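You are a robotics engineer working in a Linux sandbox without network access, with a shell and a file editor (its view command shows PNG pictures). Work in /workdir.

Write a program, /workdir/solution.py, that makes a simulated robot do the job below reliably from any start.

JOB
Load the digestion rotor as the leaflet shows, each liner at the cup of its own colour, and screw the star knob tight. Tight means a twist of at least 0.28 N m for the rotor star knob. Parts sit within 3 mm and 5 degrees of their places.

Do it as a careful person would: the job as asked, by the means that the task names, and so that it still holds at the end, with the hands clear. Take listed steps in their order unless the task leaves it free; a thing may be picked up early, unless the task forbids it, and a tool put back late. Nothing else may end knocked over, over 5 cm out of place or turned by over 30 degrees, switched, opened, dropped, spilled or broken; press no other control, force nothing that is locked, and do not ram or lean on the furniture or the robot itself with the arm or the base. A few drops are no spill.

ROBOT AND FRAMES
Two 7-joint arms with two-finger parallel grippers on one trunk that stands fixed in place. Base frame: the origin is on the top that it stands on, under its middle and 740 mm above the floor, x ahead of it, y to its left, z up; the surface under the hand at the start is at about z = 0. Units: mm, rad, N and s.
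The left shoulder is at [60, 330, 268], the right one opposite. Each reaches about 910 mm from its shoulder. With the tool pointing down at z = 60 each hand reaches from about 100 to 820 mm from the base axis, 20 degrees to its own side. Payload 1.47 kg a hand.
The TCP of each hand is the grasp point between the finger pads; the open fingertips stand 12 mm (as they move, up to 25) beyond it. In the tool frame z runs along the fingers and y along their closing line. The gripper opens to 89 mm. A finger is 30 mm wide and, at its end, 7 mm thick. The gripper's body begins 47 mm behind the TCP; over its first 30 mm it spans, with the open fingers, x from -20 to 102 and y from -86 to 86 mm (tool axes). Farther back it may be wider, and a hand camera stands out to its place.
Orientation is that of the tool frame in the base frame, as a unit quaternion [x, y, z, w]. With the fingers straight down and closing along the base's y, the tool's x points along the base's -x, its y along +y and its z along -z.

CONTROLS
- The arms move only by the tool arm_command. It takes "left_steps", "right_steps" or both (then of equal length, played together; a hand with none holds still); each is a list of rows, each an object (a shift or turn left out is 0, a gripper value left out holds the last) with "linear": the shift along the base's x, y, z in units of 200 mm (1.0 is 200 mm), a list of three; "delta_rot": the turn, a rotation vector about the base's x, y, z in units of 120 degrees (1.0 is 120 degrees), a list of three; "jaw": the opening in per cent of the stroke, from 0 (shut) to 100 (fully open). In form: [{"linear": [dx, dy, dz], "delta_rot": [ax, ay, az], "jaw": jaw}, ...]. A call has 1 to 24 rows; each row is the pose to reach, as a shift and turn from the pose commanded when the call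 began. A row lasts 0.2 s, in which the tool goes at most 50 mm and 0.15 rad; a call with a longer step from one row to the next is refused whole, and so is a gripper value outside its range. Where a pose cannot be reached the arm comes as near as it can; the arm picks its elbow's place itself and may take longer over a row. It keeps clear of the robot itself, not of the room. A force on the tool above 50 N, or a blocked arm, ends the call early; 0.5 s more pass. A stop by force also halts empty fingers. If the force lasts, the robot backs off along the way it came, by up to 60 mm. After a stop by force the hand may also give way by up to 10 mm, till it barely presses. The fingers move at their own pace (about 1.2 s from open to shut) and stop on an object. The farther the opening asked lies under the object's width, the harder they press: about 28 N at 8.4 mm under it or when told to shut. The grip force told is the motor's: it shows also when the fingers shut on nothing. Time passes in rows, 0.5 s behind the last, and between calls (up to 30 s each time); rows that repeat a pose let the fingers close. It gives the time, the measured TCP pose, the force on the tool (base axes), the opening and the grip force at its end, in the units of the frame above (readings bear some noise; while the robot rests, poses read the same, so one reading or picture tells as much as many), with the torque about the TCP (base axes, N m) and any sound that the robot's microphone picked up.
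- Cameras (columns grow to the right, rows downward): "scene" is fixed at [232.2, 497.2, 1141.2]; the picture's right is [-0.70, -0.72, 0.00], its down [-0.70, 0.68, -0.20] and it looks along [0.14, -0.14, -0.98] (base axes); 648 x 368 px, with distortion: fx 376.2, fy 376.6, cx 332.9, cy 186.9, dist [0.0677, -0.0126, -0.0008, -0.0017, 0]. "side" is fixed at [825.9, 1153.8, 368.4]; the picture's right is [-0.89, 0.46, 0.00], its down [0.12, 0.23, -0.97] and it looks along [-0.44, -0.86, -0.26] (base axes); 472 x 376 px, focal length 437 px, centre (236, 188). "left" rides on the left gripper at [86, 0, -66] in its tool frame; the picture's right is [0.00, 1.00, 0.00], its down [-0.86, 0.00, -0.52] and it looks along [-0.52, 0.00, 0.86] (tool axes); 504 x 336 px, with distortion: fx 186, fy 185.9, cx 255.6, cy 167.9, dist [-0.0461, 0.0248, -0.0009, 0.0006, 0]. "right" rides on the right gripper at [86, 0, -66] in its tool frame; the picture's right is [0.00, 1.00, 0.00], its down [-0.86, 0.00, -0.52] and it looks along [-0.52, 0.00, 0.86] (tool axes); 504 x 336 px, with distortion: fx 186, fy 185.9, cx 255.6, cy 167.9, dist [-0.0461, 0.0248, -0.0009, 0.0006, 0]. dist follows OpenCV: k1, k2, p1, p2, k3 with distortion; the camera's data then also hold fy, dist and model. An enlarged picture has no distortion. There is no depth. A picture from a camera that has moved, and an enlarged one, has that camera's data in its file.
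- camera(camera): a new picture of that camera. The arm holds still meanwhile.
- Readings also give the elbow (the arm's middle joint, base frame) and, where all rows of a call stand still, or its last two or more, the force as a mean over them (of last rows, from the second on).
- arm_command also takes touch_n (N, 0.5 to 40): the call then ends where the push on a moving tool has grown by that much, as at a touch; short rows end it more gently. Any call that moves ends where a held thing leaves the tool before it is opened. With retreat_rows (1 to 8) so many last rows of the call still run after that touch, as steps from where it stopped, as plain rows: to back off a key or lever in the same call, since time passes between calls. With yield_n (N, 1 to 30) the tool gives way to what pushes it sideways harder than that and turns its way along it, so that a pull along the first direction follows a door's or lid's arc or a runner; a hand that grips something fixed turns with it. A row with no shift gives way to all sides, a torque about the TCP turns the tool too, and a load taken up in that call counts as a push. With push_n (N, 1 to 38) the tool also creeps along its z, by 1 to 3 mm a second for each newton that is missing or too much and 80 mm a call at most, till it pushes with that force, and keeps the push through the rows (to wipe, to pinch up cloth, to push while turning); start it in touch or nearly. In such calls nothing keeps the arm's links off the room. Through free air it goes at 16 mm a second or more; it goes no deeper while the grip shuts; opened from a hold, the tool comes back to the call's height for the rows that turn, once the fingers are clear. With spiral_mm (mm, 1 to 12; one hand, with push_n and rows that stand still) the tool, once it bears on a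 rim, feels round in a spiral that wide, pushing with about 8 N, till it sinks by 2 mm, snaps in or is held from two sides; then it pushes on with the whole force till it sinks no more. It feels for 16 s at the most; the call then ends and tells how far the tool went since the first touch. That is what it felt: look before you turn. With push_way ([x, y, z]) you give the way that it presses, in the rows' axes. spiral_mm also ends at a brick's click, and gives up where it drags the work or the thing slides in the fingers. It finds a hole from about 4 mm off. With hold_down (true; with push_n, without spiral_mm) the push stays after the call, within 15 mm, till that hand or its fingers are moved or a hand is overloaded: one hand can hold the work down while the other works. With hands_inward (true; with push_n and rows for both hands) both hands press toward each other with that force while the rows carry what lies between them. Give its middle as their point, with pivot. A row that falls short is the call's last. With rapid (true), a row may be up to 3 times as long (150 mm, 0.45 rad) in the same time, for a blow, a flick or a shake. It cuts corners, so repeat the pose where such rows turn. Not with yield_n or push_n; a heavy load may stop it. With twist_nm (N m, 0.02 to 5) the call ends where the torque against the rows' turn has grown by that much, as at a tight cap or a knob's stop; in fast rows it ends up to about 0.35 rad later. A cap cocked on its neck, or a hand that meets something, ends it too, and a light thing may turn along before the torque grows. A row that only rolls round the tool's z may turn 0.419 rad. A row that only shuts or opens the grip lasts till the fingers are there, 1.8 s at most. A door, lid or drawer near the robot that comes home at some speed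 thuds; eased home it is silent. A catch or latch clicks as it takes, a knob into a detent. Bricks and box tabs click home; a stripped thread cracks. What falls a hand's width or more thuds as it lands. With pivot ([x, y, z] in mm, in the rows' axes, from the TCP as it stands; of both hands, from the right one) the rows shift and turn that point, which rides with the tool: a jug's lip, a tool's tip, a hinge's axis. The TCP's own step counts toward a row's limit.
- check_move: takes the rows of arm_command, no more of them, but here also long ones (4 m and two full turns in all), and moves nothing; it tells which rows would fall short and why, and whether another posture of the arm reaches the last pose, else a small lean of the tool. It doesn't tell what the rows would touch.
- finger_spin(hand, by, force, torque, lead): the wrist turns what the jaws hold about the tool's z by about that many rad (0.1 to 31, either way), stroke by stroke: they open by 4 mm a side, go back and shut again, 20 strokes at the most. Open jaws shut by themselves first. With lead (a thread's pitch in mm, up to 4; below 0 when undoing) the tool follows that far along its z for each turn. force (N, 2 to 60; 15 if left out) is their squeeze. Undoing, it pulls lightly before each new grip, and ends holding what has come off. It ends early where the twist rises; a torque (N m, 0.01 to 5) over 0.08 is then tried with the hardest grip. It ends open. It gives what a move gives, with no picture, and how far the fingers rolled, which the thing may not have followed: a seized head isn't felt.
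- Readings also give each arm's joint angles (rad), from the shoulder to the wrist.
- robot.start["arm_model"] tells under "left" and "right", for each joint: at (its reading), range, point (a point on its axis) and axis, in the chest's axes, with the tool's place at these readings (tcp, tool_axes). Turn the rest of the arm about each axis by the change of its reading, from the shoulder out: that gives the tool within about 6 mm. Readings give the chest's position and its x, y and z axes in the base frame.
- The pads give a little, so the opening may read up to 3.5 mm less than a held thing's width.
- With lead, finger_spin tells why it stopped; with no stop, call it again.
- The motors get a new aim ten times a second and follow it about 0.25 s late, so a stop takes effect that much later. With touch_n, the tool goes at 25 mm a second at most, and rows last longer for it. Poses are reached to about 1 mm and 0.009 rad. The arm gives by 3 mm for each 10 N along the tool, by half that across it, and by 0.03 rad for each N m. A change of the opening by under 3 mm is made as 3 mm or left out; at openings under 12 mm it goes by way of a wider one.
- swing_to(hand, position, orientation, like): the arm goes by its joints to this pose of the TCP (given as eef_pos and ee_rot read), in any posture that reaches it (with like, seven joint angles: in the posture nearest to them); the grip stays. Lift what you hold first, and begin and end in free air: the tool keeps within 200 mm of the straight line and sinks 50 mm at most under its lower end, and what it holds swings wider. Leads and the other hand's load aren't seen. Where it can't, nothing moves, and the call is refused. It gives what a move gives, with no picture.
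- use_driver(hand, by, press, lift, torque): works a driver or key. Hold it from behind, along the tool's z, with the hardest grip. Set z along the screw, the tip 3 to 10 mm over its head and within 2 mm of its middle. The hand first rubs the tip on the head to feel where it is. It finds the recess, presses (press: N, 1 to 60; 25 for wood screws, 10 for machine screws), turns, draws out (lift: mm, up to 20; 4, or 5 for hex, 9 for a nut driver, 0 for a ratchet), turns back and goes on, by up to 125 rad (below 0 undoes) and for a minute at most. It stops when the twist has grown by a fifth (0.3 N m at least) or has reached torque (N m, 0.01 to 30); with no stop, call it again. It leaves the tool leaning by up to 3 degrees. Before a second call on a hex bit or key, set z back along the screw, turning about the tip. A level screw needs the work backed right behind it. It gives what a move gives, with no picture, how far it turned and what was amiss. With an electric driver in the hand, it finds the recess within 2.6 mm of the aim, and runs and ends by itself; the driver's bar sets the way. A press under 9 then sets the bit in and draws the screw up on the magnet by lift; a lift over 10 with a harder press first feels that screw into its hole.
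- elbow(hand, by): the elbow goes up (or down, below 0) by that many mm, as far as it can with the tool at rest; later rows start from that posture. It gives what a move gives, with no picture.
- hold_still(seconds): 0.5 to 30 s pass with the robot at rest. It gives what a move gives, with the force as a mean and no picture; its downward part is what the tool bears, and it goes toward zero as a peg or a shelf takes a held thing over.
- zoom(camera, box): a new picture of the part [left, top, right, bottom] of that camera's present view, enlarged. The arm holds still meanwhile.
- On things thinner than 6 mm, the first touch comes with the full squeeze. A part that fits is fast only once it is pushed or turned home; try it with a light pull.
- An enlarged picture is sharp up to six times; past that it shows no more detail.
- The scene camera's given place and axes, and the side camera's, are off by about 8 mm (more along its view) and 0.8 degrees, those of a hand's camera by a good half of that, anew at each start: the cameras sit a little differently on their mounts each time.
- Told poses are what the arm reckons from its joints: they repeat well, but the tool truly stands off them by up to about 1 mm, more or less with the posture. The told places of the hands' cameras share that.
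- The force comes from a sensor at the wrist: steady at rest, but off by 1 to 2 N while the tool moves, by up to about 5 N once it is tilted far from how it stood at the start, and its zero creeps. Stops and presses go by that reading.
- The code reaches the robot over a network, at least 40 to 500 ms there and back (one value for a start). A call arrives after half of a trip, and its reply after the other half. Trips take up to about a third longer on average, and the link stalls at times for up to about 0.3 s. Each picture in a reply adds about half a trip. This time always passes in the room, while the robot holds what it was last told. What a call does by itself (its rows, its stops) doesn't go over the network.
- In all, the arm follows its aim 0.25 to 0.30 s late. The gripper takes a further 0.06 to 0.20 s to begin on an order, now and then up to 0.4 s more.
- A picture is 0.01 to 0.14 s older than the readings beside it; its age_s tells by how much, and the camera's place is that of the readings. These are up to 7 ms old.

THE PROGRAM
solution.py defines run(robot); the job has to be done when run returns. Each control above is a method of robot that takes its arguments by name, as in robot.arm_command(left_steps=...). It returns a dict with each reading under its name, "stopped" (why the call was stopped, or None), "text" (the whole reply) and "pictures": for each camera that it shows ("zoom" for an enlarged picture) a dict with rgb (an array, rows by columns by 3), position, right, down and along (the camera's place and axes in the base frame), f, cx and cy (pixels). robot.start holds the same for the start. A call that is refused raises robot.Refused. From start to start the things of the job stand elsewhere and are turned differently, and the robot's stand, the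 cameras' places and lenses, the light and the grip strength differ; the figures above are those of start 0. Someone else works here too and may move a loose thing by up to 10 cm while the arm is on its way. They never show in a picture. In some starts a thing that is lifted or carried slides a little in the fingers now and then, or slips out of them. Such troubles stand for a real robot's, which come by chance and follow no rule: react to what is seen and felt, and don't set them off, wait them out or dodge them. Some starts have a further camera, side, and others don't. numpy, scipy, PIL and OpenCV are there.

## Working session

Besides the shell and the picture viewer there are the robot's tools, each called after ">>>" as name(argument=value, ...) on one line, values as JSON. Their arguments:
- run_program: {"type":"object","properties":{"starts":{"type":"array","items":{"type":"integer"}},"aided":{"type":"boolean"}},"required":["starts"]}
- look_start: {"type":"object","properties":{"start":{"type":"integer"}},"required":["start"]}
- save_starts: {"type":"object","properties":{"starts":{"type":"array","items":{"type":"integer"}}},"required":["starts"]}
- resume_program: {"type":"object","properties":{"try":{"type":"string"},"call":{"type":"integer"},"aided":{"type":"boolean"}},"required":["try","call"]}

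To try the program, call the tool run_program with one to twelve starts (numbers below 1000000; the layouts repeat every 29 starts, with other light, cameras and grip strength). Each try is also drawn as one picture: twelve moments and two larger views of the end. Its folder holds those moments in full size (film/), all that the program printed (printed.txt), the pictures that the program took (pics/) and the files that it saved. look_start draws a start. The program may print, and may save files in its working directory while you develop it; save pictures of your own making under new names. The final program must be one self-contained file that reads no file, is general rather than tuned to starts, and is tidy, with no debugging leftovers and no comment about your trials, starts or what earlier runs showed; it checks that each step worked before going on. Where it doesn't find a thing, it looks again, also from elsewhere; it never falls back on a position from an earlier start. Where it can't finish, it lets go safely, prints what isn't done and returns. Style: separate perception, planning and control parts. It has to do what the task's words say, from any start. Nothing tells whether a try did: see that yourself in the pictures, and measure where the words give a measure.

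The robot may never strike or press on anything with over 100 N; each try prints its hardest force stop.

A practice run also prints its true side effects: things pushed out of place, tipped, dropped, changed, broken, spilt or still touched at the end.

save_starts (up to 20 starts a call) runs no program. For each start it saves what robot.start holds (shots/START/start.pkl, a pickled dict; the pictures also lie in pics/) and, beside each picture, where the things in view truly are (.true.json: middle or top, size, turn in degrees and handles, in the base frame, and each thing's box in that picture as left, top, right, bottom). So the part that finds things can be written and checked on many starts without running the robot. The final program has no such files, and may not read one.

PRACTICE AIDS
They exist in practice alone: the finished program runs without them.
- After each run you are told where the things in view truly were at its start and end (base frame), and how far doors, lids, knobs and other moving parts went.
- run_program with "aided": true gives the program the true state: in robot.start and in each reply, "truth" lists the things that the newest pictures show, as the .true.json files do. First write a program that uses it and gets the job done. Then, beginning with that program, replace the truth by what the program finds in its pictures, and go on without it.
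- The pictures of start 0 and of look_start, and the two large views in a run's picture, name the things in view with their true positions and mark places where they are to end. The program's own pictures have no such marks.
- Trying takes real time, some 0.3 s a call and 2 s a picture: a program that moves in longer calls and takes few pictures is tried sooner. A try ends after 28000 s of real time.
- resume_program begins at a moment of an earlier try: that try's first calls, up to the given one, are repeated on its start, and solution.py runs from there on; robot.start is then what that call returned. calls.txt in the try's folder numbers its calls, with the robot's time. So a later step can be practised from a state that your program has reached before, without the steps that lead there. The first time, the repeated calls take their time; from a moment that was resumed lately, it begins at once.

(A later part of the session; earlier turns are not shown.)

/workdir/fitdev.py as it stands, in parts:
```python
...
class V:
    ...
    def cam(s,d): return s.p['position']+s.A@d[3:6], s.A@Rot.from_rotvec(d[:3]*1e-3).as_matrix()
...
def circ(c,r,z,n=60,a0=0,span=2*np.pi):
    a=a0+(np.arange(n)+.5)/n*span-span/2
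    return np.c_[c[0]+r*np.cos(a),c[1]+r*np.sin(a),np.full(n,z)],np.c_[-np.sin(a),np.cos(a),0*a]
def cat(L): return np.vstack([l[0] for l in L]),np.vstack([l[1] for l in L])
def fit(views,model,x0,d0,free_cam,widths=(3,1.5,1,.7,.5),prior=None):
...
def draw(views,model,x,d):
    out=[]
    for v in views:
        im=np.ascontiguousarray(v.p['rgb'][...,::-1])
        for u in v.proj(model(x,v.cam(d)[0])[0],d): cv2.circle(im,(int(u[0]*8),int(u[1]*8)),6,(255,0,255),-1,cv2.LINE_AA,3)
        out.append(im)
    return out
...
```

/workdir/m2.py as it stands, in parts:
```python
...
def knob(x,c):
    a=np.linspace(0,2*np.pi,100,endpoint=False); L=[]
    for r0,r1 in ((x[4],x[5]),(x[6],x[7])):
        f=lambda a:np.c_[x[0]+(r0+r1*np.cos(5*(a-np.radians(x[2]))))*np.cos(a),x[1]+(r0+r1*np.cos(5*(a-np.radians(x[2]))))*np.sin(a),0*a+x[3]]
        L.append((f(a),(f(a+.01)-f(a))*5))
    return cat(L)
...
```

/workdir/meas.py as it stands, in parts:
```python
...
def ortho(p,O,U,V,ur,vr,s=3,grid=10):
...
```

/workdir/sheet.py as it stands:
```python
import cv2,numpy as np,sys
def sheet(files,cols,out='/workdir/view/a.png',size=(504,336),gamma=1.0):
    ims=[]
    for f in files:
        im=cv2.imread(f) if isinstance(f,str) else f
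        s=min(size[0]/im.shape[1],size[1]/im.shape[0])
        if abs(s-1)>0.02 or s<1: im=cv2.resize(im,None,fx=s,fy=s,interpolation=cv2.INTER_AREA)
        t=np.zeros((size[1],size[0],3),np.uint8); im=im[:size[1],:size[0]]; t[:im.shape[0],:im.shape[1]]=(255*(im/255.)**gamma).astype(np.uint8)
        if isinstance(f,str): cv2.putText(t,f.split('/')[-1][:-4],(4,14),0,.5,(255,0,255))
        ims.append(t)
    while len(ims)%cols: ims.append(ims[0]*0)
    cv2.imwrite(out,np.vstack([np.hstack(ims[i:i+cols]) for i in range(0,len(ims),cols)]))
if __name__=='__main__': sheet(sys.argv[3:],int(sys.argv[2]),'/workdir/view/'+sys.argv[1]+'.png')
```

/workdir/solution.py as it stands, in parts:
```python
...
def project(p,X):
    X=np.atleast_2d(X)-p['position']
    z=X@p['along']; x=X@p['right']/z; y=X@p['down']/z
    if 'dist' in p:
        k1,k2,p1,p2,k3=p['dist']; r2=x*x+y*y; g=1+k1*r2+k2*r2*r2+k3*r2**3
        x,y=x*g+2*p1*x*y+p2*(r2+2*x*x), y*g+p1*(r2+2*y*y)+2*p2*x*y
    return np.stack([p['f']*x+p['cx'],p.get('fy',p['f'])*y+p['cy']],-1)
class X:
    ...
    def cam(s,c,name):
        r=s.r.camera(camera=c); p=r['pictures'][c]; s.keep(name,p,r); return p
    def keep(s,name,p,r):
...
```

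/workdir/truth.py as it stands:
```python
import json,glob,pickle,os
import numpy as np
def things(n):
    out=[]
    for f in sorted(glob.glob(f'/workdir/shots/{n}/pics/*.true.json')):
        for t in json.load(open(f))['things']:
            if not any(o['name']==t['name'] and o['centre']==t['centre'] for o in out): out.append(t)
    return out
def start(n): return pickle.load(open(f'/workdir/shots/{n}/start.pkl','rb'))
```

View /workdir/view/a.png

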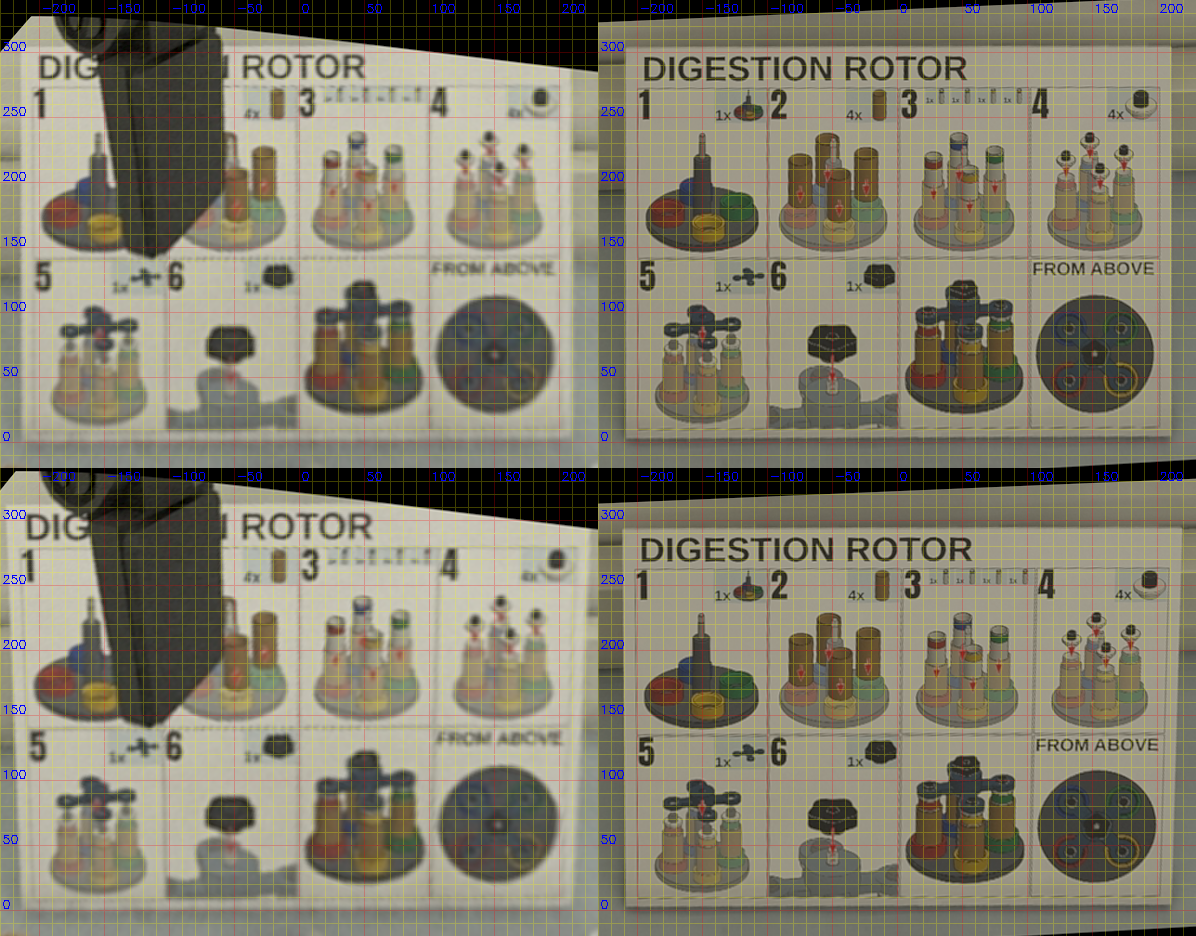

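View /workdir/view/b.png

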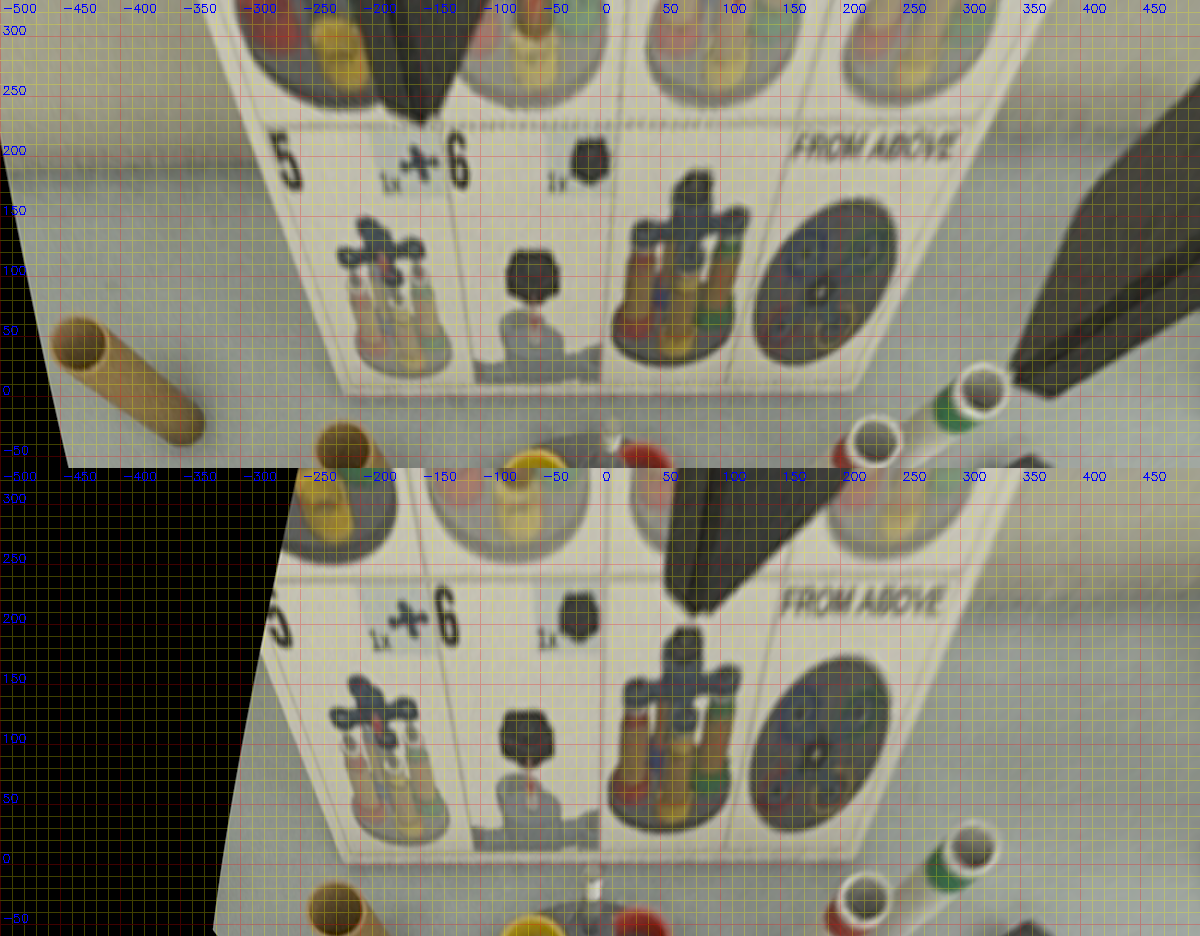

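```bash
mkdir -p /workdir/src; cd /workdir
cat > src/a_head.py <<'E'
"""Load the digestion rotor: sleeves, liners, lids, clamping cross, then the star knob.

The file has five parts: the things and their sizes, perception, planning, control, and the job.
Lengths are in mm, angles in rad, forces in N; places are in the robot's base frame.
"""
import itertools
from dataclasses import dataclass, field, replace

import cv2
import numpy as np
from scipy.optimize import least_squares, linear_sum_assignment, minimize
from scipy.spatial.transform import Rotation

# ======================================================================================
# The things and their sizes
# ======================================================================================

UP = np.array([0.0, 0.0, 1.0])
HUES = {"red": 2.0, "yellow": 46.0, "green": 140.0, "blue": 220.0}

PLATE_RADIUS, PLATE_TOP = 90.0, 12.0
CUP_CIRCLE, CUP_OUTER, CUP_INNER, CUP_TOP = 56.0, 26.4, 22.2, 36.0
POST_RADIUS, POST_TOP = 12.0, 128.0
SPINDLE_RADIUS, SPINDLE_TIP, SPINDLE_TOP = 5.0, 4.0, 167.0
LEAFLET_WIDTH, LEAFLET_LENGTH, LEAFLET_LEAN = 420.0, 300.0, np.radians(30)
WALL_BEHIND_LEAFLET = 200.0


def turn(angle):
    """The rotation matrix of a turn about the vertical."""
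    c, s = np.cos(angle), np.sin(angle)
    return np.array([[c, -s, 0.0], [s, c, 0.0], [0.0, 0.0, 1.0]])


def spin(vector):
    """The rotation matrix of a rotation vector."""
    return Rotation.from_rotvec(vector).as_matrix()


def heading(vector):
    return np.arctan2(vector[..., 1], vector[..., 0])


def toward(angle):
    """Level unit vectors with these headings."""
    return np.stack([np.cos(angle), np.sin(angle), np.zeros_like(angle)], axis=-1)


def wrap(angle, period=2 * np.pi):
    return (angle + period / 2) % period - period / 2


def level_distance(a, b):
    return np.linalg.norm((np.asarray(a) - b)[..., :2], axis=-1)


@dataclass(frozen=True, eq=False)
class Pose:
    """A place and an orientation. A thing's own origin is the middle of its underside."""
    p: np.ndarray
    R: np.ndarray

    @staticmethod
    def standing(x, y, z=0.0, yaw=0.0):
        return Pose(np.array([x, y, z], float), turn(yaw))

    def __matmul__(self, other):
        return Pose(self.p + self.R @ other.p, self.R @ other.R)

    def inverse(self):
        return Pose(-self.R.T @ self.p, self.R.T)

    def place(self, points):
        return np.asarray(points) @ self.R.T + self.p

    def shifted(self, shift):
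        return Pose(self.p + shift, self.R)

    def raised(self, height):
        return self.shifted(height * UP)

    @property
    def yaw(self):
        return heading(self.R[:, 0])

    @property
    def tilt(self):
        return np.arccos(np.clip(self.R[2, 2], -1, 1))


@dataclass(frozen=True, eq=False)
class Kind:
    """What all things of one kind share."""
    name: str
    solids: tuple        # upright cylinders: x, y, radius, bottom, top
    period: float = 0.0  # the turn after which it looks the same; 0 for a round thing

    @property
    def height(self):
        return max(solid[4] for solid in self.solids)

    @property
    def radius(self):
        return max(np.hypot(solid[0], solid[1]) + solid[2] for solid in self.solids)


def fourfold(distance, radius, bottom, top):
    return tuple((x, y, radius, bottom, top) for x, y, _ in distance * toward(np.arange(4) * np.pi / 2))


SLEEVE = Kind("sleeve", ((0, 0, 20.0, 0, 84.0),))
LINER = Kind("liner", ((0, 0, 16.0, 0, 104.0),))
LID = Kind("lid", ((0, 0, 12.5, 0, 8.0), (0, 0, 18.0, 8.0, 13.0), (0, 0, 9.0, 13.0, 28.0)))
CROSS = Kind("cross", ((0, 0, 24.0, 0, 30.0),) + fourfold(CUP_CIRCLE, 19.0, 0, 10.0) + fourfold(31.0, 11.0, 0, 10.0),
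             period=np.pi / 2)
KNOB = Kind("knob", ((0, 0, 10.0, 0, 7.0), (0, 0, 22.0, 7.0, 21.0)), period=2 * np.pi / 5)
ROTOR = Kind("rotor", ((0, 0, PLATE_RADIUS, 0, PLATE_TOP), (0, 0, POST_RADIUS, 0, POST_TOP),
                       (0, 0, SPINDLE_RADIUS, 0, SPINDLE_TOP)) + fourfold(CUP_CIRCLE, CUP_OUTER, 0, CUP_TOP),
             period=np.pi / 2)
KIT = {SLEEVE: 4, LINER: 4, LID: 4, CROSS: 1, KNOB: 1}


@dataclass(eq=False)
class Thing:
    kind: Kind
    pose: Pose
    colour: str = None
    score: float = 0.0

E
cat > src/b_perception.py <<'E'

# ======================================================================================
# Perception
# ======================================================================================

class Picture:
    """A picture with its camera. `mount` is that camera's correction (turn, shift), shared by its pictures."""

    def __init__(self, shot, mount=None):
        self.rgb = shot["rgb"]
        self.size = np.array(self.rgb.shape[1::-1])
        self.mount = np.zeros(6) if mount is None else mount
        u, _, v = np.linalg.svd(np.column_stack([shot["right"], shot["down"], shot["along"]]))
        self.told = Pose(np.asarray(shot["position"], float), u @ v)
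        self.focal = np.array([shot["f"], shot.get("fy", shot["f"])])
        self.centre = np.array([shot["cx"], shot["cy"]]) - 0.5
        self.dist = shot.get("dist")
        self._maps = {}

    @property
    def pose(self):
        return self.told @ Pose(self.mount[3:], spin(self.mount[:3]))

    def project(self, points):
        """Pixel places of points; what lies behind or far beside the camera lands outside the picture."""
        pose = self.pose
        local = (points - pose.p) @ pose.R
        ray = local[..., :2] / np.maximum(local[..., 2:], 1e-3)
        if self.dist is not None:
            k1, k2, p1, p2, k3 = self.dist
            x, y = ray[..., 0], ray[..., 1]
            r2 = np.minimum(x * x + y * y, 3.0)
            gain = 1 + r2 * (k1 + r2 * (k2 + r2 * k3))
            ray = np.stack([x * gain + 2 * p1 * x * y + p2 * (r2 + 2 * x * x),
                            y * gain + 2 * p2 * x * y + p1 * (r2 + 2 * y * y)], axis=-1)
        return np.clip(ray * self.focal + self.centre, -3e4, 3e4)

    def inside(self, pixels, border=1.0):
        return np.all((pixels >= border) & (pixels <= self.size - 1 - border), axis=-1)

    def scale(self, point):
        """Pixels per mm at a point."""
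        pose = self.pose
        return self.focal[0] / max((point - pose.p) @ pose.R[:, 2], 1.0)

    def smooth(self, sigma):
        """The picture, blurred by about sigma pixels, on a logarithmic scale."""
        key = "smooth", round(np.log2(max(sigma, 0.7)) * 2)
        if key not in self._maps:
            blurred = cv2.GaussianBlur(self.rgb.astype(np.float32), (0, 0), 2 ** (key[1] / 2))
            self._maps[key] = np.log(blurred + 20)
        return self._maps[key]

    def edge_directions(self, sigma):
        """Per pixel, cosine and sine of twice the edge normal's angle, fading where there is only grain."""
        key = "edges", round(np.log2(max(sigma, 0.7)) * 2)
        if key not in self._maps:
            image = self.smooth(sigma)
            gx, gy = cv2.Scharr(image, -1, 1, 0) / 32, cv2.Scharr(image, -1, 0, 1) / 32
            xx, yy, xy = (gx * gx).sum(2), (gy * gy).sum(2), (gx * gy).sum(2)
            grain = max(6 * np.quantile((xx + yy)[::4, ::4], 0.35), (0.02 / 2 ** (key[1] / 2)) ** 2)
            self._maps[key] = np.dstack([xx - yy, 2 * xy]) / (xx + yy + grain)[..., None]
        return self._maps[key]

    def colour(self, points):
        """The median colour at these points, or None if most of them are out of view."""
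        pixels = self.project(points)
        seen = self.inside(pixels)
        return np.median(sample(self.rgb, pixels[seen]), axis=0) if seen.mean() >= 0.5 else None


def sample(image, pixels):
    """Interpolated values of an image at pixel places of any shape; 0 outside."""
    flat = pixels.reshape(-1, 2).astype(np.float32)
    padded = np.concatenate([flat, np.zeros((-len(flat) % 512, 2), np.float32)]).reshape(-1, 512, 2)
    values = cv2.remap(image, padded, None, cv2.INTER_LINEAR)
    return values.reshape(-1, *image.shape[2:])[:len(flat)].reshape(pixels.shape[:-1] + image.shape[2:])


def hue_and_saturation(rgb):
    hsv = cv2.cvtColor(np.asarray(rgb, np.float32).reshape(1, -1, 3) / 255, cv2.COLOR_RGB2HSV)
    hsv = hsv.reshape(np.shape(rgb))
    return hsv[..., 0], hsv[..., 1]


def hue_gaps(hue):
    """How far a hue lies from each of the four marking colours, in degrees."""
    return np.abs(wrap(np.asarray(hue)[..., None] - np.array(list(HUES.values())), 360.0))


# ---- The leaflet and the rotor, from afar ---------------------------------------------

LEAFLET_STEP = 12.0
LEAFLET_PRINT = (  # the dark patches of its face: across, up, half width, half height, darkness
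    (-150, 172, 43, 24, 1.0), (-150, 205, 8, 25, 0.7), (-52, 170, 42, 22, 0.4), (-52, 205, 33, 26, 0.8),
    (50, 170, 40, 22, 0.4), (50, 205, 30, 26, 0.35), (152, 170, 37, 22, 0.4), (152, 205, 28, 26, 0.25),
    (-152, 42, 37, 30, 0.4), (-152, 88, 30, 14, 0.9), (-52, 22, 52, 16, 0.45), (-52, 76, 19, 15, 1.2),
    (52, 48, 46, 28, 1.0), (52, 85, 36, 34, 1.0), (152, 68, 45, 45, 1.1), (-70, 288, 135, 11, 0.5),
    (-17, 128, 12, 10, 1.0))


def leaflet_pattern():
    """Sample places across and up the leaflet's face, and how light it is at each."""
    across = np.arange(-LEAFLET_WIDTH / 2, LEAFLET_WIDTH / 2 - 1, LEAFLET_STEP) + LEAFLET_STEP / 2
    up = np.arange(0, LEAFLET_LENGTH - 1, LEAFLET_STEP) + LEAFLET_STEP / 2
    light = np.zeros((len(up), len(across)))
    for u, v, half_u, half_v, darkness in LEAFLET_PRINT:
        reach = np.hypot((across[None] - u) / (half_u + 3), (up[:, None] - v) / (half_v + 3))
        light = np.minimum(light, -darkness * np.clip((1.15 - reach) / 0.4, 0, 1))
    return across, up, light


def leaflet_face(pose, across, up):
    """Points on the face of a leaflet whose x runs along its foot and whose y points to the wall."""
    slope = np.array([0.0, np.sin(LEAFLET_LEAN), np.cos(LEAFLET_LEAN)])
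    return pose.place(up[:, None, None] * slope + across[None, :, None] * np.array([1.0, 0.0, 0.0]))


def leaflet_likeness(pictures, points, patterns, windows):
    """Evidence for each pattern (a column, with its window) in each set of face points (a row)."""
    total = 0.0
    for picture in pictures:
        pixels = picture.project(points)
        seen = picture.inside(pixels).astype(np.float32)
        sigma = 4 * picture.focal[0] / max(picture.pose.p[2] - 100, 200)
        light = sample(picture.smooth(sigma)[..., 1].copy(), pixels) * seen
        count = np.maximum(seen @ windows, 1.0)
        light_sum, pattern_sum = light @ windows, seen @ patterns
        joint = light @ patterns - light_sum * pattern_sum / count
        light_spread = light ** 2 @ windows - light_sum ** 2 / count + count * 0.01
        pattern_spread = seen @ patterns ** 2 - pattern_sum ** 2 / count + 1.0
        total = total + np.maximum(joint, 0) ** 2 / (light_spread * pattern_spread) * count / windows.sum(0)
    return total


def refine_leaflet(pictures, guess):
    across, up, light = leaflet_pattern()
    pattern = light.reshape(-1, 1)

    def moved(x):
        return Pose(guess.p + [x[0], x[1], 0], turn(x[2] / 200) @ guess.R)

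    def cost(x):
        points = leaflet_face(moved(x), across, up).reshape(1, -1, 3)
        return -leaflet_likeness(pictures, points, pattern, np.ones_like(pattern)).item()

    best = minimize(cost, np.zeros(3), method="Nelder-Mead",
                    options={"initial_simplex": np.vstack([np.zeros(3), 8 * np.eye(3)]), "xatol": 0.5, "fatol": 1e-3})
    return moved(best.x), -best.fun


def find_leaflet(pictures):
    """The pose of the leaflet's foot and the evidence for it, searched all over the table."""
    across, up, light = leaflet_pattern()
    strip = np.arange(-900, 901, LEAFLET_STEP)
    shifts = len(strip) - len(across) + 1
    patterns, windows = np.zeros((2, len(up), len(strip), shifts), np.float32)
    for i in range(shifts):
        patterns[:, i:i + len(across), i], windows[:, i:i + len(across), i] = light, 1
    patterns, windows = patterns.reshape(-1, shifts), windows.reshape(-1, shifts)
    distances = np.arange(100, 850, 18.0)
    found = []
    for yaw in np.radians(np.arange(-180, 1, 6.0)):
        feet = [Pose(distance * turn(yaw)[:, 1], turn(yaw)) for distance in distances]
        points = np.array([leaflet_face(foot, strip, up).reshape(-1, 3) for foot in feet], np.float32)
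        evidence = leaflet_likeness(pictures, points, patterns, windows)
        i, j = np.unravel_index(evidence.argmax(), evidence.shape)
        found.append((evidence[i, j], feet[i].shifted((strip[j] - across[0]) * feet[i].R[:, 0])))
    found.sort(key=lambda item: -item[0])
    return max((refine_leaflet(pictures, pose) for _, pose in found[:4]), key=lambda item: item[1])


def table_grid(centre, reach, step, height):
    axis = np.arange(-reach, reach + step / 2, step)
    x, y = np.meshgrid(centre[0] + axis, centre[1] + axis)
    return np.dstack([x, y, np.full_like(x, height)])


def ring_kernel(step, *rings):
    """A filter that adds up the weighted means over rings, each given as (inner, outer, weight)."""
    half = int(max(ring[1] for ring in rings) / step) + 1
    radius = np.hypot(*np.mgrid[-half:half + 1, -half:half + 1]) * step
    kernel = np.zeros_like(radius)
    for inner, outer, weight in rings:
        cover = np.clip(np.minimum(radius - inner if inner else step, outer - radius) / step + 0.5, 0, 1)
        kernel += weight * cover / cover.sum()
    return kernel.astype(np.float32)


def find_rotor(picture, centre, reach):
    """The rotor, by its four coloured cups: its pose, their colours in turn, and a score up to 1."""
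    step = 3.0 if reach > 150 else 1.5
    grid = table_grid(centre, reach + PLATE_RADIUS, step, CUP_TOP - 4)
    hue, saturation = hue_and_saturation(sample(picture.rgb, picture.project(grid)))
    members = np.clip((saturation[..., None] - 0.22) / 0.2, 0, 1) * np.clip(2 - hue_gaps(hue) / [12, 10, 30, 20], 0, 1)
    kernel = ring_kernel(step, (CUP_INNER - 1, CUP_OUTER, 1.0), (0, 9, -0.5), (36, 42, -1.0))
    rings = cv2.filter2D(members.astype(np.float32), -1, kernel)
    any_ring = np.maximum(rings.max(2), 0)
    best = (-1.0,)
    for yaw in np.radians(np.arange(0, 90, step)):
        offsets = np.rint(CUP_CIRCLE / step * toward(yaw + np.arange(4) * np.pi / 2)[:, :2]).astype(int)
        total = sum(np.roll(any_ring, (-dy, -dx), (0, 1)) for dx, dy in offsets)
        row, column = np.unravel_index(total.argmax(), total.shape)
        if total[row, column] > best[0]:
            best = total[row, column], yaw, row, column, offsets
    _, yaw, row, column, offsets = best
    match = rings[(row + offsets[:, 1]) % len(rings), (column + offsets[:, 0]) % len(rings)]
    cups, colours = linear_sum_assignment(-match)
    pose = Pose.standing(*grid[row, column, :2], yaw=yaw)
    return pose, [list(HUES)[i] for i in colours], match[cups, colours].mean()

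E
cat > build.py <<'E'
import glob,sys
def source(extra=()):
    return ''.join(open(f).read() for f in sorted(glob.glob('/workdir/src/*.py')))+''.join('\n\n'+open('/workdir/'+f).read() for f in extra)
def load():
    import types
    open('/workdir/built.py','w').write(source())
    import importlib; sys.path.insert(0,'/workdir'); return importlib.import_module('built')
if __name__=='__main__':
    open('/workdir/solution.py','w').write(source(sys.argv[1:]).rstrip('\n')+'\n')
E
cat > t_far.py <<'E'
import build,time,sys; build.load()
from built import *
from truth import things,start
np.set_printoptions(precision=2,suppress=True)
for n in [i for i in range(40) if i!=24]:
    s=start(n); T=things(n); P={c:Picture(p) for c,p in s['pictures'].items()}
    t=time.time(); pose,ev=find_leaflet([P[c] for c in('scene','left','right')]); t1=time.time()-t
    l=[x for x in T if x['name']=='leaflet']; err=None
    if l:
        a=np.radians(l[0]['yaw']); foot=np.array(l[0]['centre'][:2])-96.5*turn(a)[:2,1]
        err=(turn(a).T@(pose.p-[*foot,0]))[:2].round(),round(np.degrees(wrap(pose.yaw-a)),1)
    r=[x for x in T if x['name']=='digestion rotor'][0]; out=[]; t=time.time()
    for c in ('scene','left','right'):
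        q,col,sc=find_rotor(P[c],[400,0],600)
        out.append(f"{c} {sc:.2f} e{level_distance(q.p,r['centre']):.0f} y{np.degrees(wrap(q.yaw+col.index('red')*np.pi/2-np.radians(r['yaw']))):.0f} {''.join(k[0] for k in col)}")
    print(n,f'{ev:.2f}',err if err else pose.p,f'{t1:.1f}s',out,f'{time.time()-t:.1f}s')
E
python3 t_far.py
```

```text
0 1.17 (array([2., 2.]), np.float64(-0.2)) 1.6s ['scene 0.90 e1 y-134 ygbr', 'left 0.55 e2 y-134 ygbr', 'right 0.84 e10 y-134 ygbr'] 0.2s
1 0.61 (array([-5., -3.]), np.float64(-0.7)) 1.4s ['scene 0.95 e22 y-135 bryg', 'left 0.67 e4 y-135 bryg', 'right 0.27 e86 y48 ybgr'] 0.2s
2 0.65 (array([-4.,  4.]), np.float64(-0.5)) 1.4s ['scene 0.94 e13 y-135 bryg', 'left 0.71 e7 y-135 bryg', 'right 0.82 e9 y-135 bryg'] 0.2s
3 0.76 (array([1., 2.]), np.float64(-0.9)) 1.4s ['scene 0.88 e13 y-135 bryg', 'left 0.83 e1 y-135 bryg', 'right 0.56 e5 y-132 bryg'] 0.2s
4 0.77 (array([3., 1.]), np.float64(0.4)) 1.3s ['scene 0.88 e13 y-137 rygb', 'left 0.64 e6 y-137 rygb', 'right 0.56 e12 y-137 rygb'] 0.2s
5 0.94 (array([ 1., -1.]), np.float64(-0.5)) 1.4s ['scene 0.96 e8 y-137 gbry', 'left 0.67 e9 y-134 gbry', 'right 0.14 e581 y-152 grby'] 0.2s
6 0.84 [515.43 243.58   0.  ] 1.4s ['scene 0.92 e21 y-134 gbry', 'left 0.88 e1 y-134 gbry', 'right 0.06 e666 y-125 ygrb'] 0.2s
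7 0.56 (array([14., -3.]), np.float64(-0.7)) 1.4s ['scene 0.94 e18 y-136 bryg', 'left 0.75 e7 y-136 bryg', 'right 0.46 e13 y-136 bryg'] 0.2s
8 0.74 (array([ 7., -7.]), np.float64(-0.2)) 1.4s ['scene 0.97 e14 y-136 bryg', 'left 0.69 e5 y-136 bryg', 'right 0.52 e5 y-136 bryg'] 0.2s
9 0.98 (array([-2.,  1.]), np.float64(-0.4)) 1.5s ['scene 0.91 e2 y-135 rygb', 'left 0.15 e5 y-135 rygb', 'right 0.80 e5 y-135 rygb'] 0.2s
10 0.65 (array([ 17., -27.]), np.float64(-0.6)) 1.4s ['scene 0.83 e26 y-137 bryg', 'left 0.20 e11 y-47 byrg', 'right 0.24 e15 y-131 bryg'] 0.2s
11 0.94 (array([-3., -4.]), np.float64(-0.0)) 1.5s ['scene 0.92 e14 y-134 bryg', 'left 0.71 e7 y-134 bryg', 'right 0.61 e5 y-134 bryg'] 0.2s
12 0.49 (array([ 3., -5.]), np.float64(-0.4)) 1.4s ['scene 0.93 e21 y-132 bryg', 'left 0.54 e7 y-135 bryg', 'right 0.11 e171 y-141 yrgb'] 0.2s
13 0.90 (array([ 5., -2.]), np.float64(-0.4)) 1.5s ['scene 0.85 e3 y-136 bryg', 'left 0.31 e103 y-10 ybgr', 'right 0.13 e469 y104 rbgy'] 0.2s
14 0.76 (array([-8., -4.]), np.float64(-0.8)) 1.6s ['scene 0.91 e11 y-135 bryg', 'left 0.52 e7 y-135 bryg', 'right 0.68 e8 y-135 bryg'] 0.2s
15 0.87 (array([-2., -4.]), np.float64(0.3)) 1.4s ['scene 0.98 e9 y-134 bryg', 'left 0.76 e10 y-134 bryg', 'right 0.56 e2 y-134 bryg'] 0.2s
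16 0.65 (array([1., 6.]), np.float64(0.9)) 1.7s ['scene 0.96 e23 y-136 rygb', 'left 0.70 e8 y-133 bryg', 'right 0.60 e5 y-136 rygb'] 0.3s
17 1.15 (array([2., 2.]), np.float64(0.0)) 1.6s ['scene 0.23 e83 y136 byrg', 'left 0.76 e18 y-134 ygbr', 'right 0.86 e3 y-137 ygbr'] 0.3s
18 0.98 (array([-4., -3.]), np.float64(-0.3)) 1.6s ['scene 0.95 e6 y-134 gbry', 'left 0.79 e9 y-134 gbry', 'right 0.93 e4 y-134 gbry'] 0.3s
19 0.70 (array([-11.,  -5.]), np.float64(-0.6)) 1.5s ['scene 0.89 e20 y-135 rygb', 'left 0.53 e6 y-138 rygb', 'right 0.54 e11 y-135 rygb'] 0.2s
20 0.63 (array([-16.,  -4.]), np.float64(1.3)) 1.6s ['scene 0.92 e22 y-136 bryg', 'left 0.58 e11 y-136 bryg', 'right 0.54 e8 y-136 bryg'] 0.2s
21 0.61 (array([-1., -6.]), np.float64(0.8)) 1.5s ['scene 0.96 e11 y-136 rygb', 'left 0.58 e2 y-136 rygb', 'right 0.43 e5 y-136 rygb'] 0.2s
22 0.79 (array([-0.,  4.]), np.float64(0.2)) 1.5s ['scene 0.97 e11 y-134 bryg', 'left 0.81 e5 y-134 bryg', 'right 0.39 e9 y-134 bryg'] 0.2s
23 1.06 (array([-2., -3.]), np.float64(-0.4)) 1.6s ['scene 0.91 e9 y-135 bryg', 'left 0.79 e6 y-135 bryg', 'right 0.39 e5 y-135 bryg'] 0.2s
25 0.66 (array([-2., -3.]), np.float64(-0.2)) 1.5s ['scene 0.72 e6 y-136 ygbr', 'left 0.70 e8 y-136 ygbr', 'right 0.91 e1 y-136 ygbr'] 0.2s
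26 0.80 (array([-2., -5.]), np.float64(-0.2)) 1.5s ['scene 0.61 e21 y-135 rygb', 'left 0.77 e2 y-135 rygb', 'right 0.86 e3 y-135 rygb'] 0.2s
27 0.68 (array([-6.,  4.]), np.float64(-1.3)) 1.5s ['scene 0.88 e16 y-135 gbry', 'left 0.67 e6 y-135 gbry', 'right 0.10 e549 y96 rbyg'] 0.2s
28 0.55 (array([4., 3.]), np.float64(-1.0)) 1.4s ['scene 0.99 e14 y-134 bryg', 'left 0.69 e7 y-134 bryg', 'right 0.91 e6 y-134 bryg'] 0.2s
29 0.79 (array([ 6., 11.]), np.float64(-0.1)) 1.6s ['scene 0.07 e247 y-38 rgyb', 'left 0.74 e10 y-134 ygbr', 'right 0.87 e8 y-134 ygbr'] 0.2s
30 0.75 (array([3., 3.]), np.float64(-0.3)) 1.6s ['scene 0.94 e11 y-135 bryg', 'left 0.79 e9 y-135 bryg', 'right 0.88 e5 y-135 bryg'] 0.3s
31 0.67 (array([-3., -5.]), np.float64(-0.2)) 1.6s ['scene 0.96 e8 y-135 bryg', 'left 0.63 e21 y-135 bryg', 'right 0.74 e5 y-135 bryg'] 0.3s
32 1.11 (array([ 2., -1.]), np.float64(-0.4)) 1.6s ['scene 0.96 e4 y-135 bryg', 'left 0.61 e9 y-135 bryg', 'right 0.87 e5 y-135 bryg'] 0.2s
33 0.66 (array([ 1., -2.]), np.float64(-0.2)) 1.7s ['scene 0.93 e25 y-137 rygb', 'left 0.70 e5 y-137 rygb', 'right 0.17 e501 y-74 rygb'] 0.3s
34 0.78 (array([-3., -2.]), np.float64(-0.1)) 1.6s ['scene 0.91 e20 y-137 gbry', 'left 0.58 e10 y-134 gbry', 'right 0.20 e106 y-2 ybgr'] 0.3s
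35 0.78 [489.35 266.41   0.  ] 1.5s ['scene 0.94 e15 y-134 gbry', 'left 0.30 e23 y-134 gbry', 'right 0.07 e672 y-125 gyrb'] 0.2s
36 1.31 (array([-3.,  1.]), np.float64(-0.1)) 1.6s ['scene 0.96 e6 y-136 bryg', 'left 0.67 e5 y-136 bryg', 'right 0.89 e5 y-136 bryg'] 0.3s
37 0.96 (array([ 1., -3.]), np.float64(-0.5)) 1.7s ['scene 0.89 e2 y-136 bryg', 'left 0.57 e4 y-136 bryg', 'right 0.67 e3 y-136 bryg'] 0.3s
38 0.71 (array([-1., -2.]), np.float64(0.6)) 1.6s ['scene 0.95 e12 y-135 rygb', 'left 0.47 e8 y-135 rygb', 'right 0.41 e7 y-135 rygb'] 0.3s
39 0.86 (array([3., 5.]), np.float64(1.1)) 1.7s ['scene 0.99 e13 y-137 bryg', 'left 0.28 e15 y-47 byrg', 'right 0.75 e10 y-137 bryg'] 0.2s
```

```bash
cd /workdir; cat > m4.py <<'E'
from fitdev import *
from meas import ortho
from sheet import sheet
d=np.load('d0.npy'); A='runs/006_start0/'; B='runs/007_start0/'
def cal(path):
    v=V(path); c,A=v.cam(d); p=dict(v.p); p.update(position=c,right=A[:,0],down=A[:,1],along=A[:,2]); return p
E=np.eye(3)
ms=[cal(B+'mast0'),cal(B+'mast1')]
row1=np.hstack([ortho(p,np.array([0,0,z]),E[0],E[1],(-120,80),(-70,70),1.9) for z in (105,115) for p in ms])
side=pickle.load(open(B+'mastside.pkl','rb'))[0]
full=pickle.load(open('shots/6/start.pkl','rb'))['pictures']['side']; f10=pickle.load(open('shots/10/start.pkl','rb'))['pictures']['side']
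row2=np.hstack([ortho(side,np.zeros(3),E[0],E[2],(-150,100),(-10,190),2),ortho(f10,np.zeros(3),E[0],E[2],(-350,150),(-20,480),.8),ortho(pickle.load(open('shots/35/start.pkl','rb'))['pictures']['side'],np.zeros(3),E[0],E[2],(-600,200),(-20,780),.5)])
W=max(row1.shape[1],row2.shape[1]); pad=lambda a:np.pad(a,((0,0),(0,W-a.shape[1]),(0,0)))
cv2.imwrite('view/a.png',np.vstack([pad(row1),pad(row2)]))
def head(p,c): return np.arctan2(c[1]-p[1],c[0]-p[0])
def go(vv,model,x0,name):
    x0=np.array(x0,float); x,_=fit(vv,model,x0,d,0,widths=(.8,.6,.5,.4,.4)); print(name,x); ims.extend(draw(vv[1:2],model,x,d)); return x
ims=[]
def liner(x,c):
    p=(228.85,88.08); h=head(p,c); return cat([circ(p,16.05,x[0],30,h,2.2),circ(p,16.05,x[1],30,h,2.2),circ(p,x[2],0,30,h,2.2)])
for z in (88,86): go([V(B+f'liner{i}') for i in range(3)],liner,[101,z,15.5],'liner')
def lid(x,c):
    p=(417.69,478.88); h=head(p,c); return cat([circ(p,x[0],8.5,40,h,2.4),circ(p,x[1],13,30,h,2.4),circ(p,x[2],28,40),circ(p,x[3],13,60,h,4.6)])
go([V(A+f'lid{i}') for i in range(3)],lid,[17.8,9,7.5,17.6],'lid')
def post(x,c):
    p=(406.13,163.8); h=head(p,c); return cat([circ(p,x[0],x[1],40,h+np.pi,3.5),circ(p,x[2],167,40)])
for z in (124,128): go([V(A+f'spindle{i}') for i in range(4)],post,[13,z,4],'post')
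def sl(x,c):
    p=(302.07,375.19); h=head(p,c); return cat([circ(p,x[0],0,40,h,2.2)])
go([V(A+f'sleeve{i}') for i in range(3)],sl,[20],'sleeve foot')
sheet(ims,3,'view/b.png')
E
python3 m4.py
```

```text
median resid 0.05 n 251
liner [100.362  85.422  15.568]
median resid 0.05 n 252
liner [100.362  85.415  15.573]
median resid 0.048 n 463
lid [18.039  9.031  7.54  17.601]
median resid 0.067 n 295
post [ 14.046 121.478   4.016]
median resid 0.11 n 233
post [ 13.508 124.675   4.016]
median resid 0.092 n 115
sleeve foot [20.031]
```

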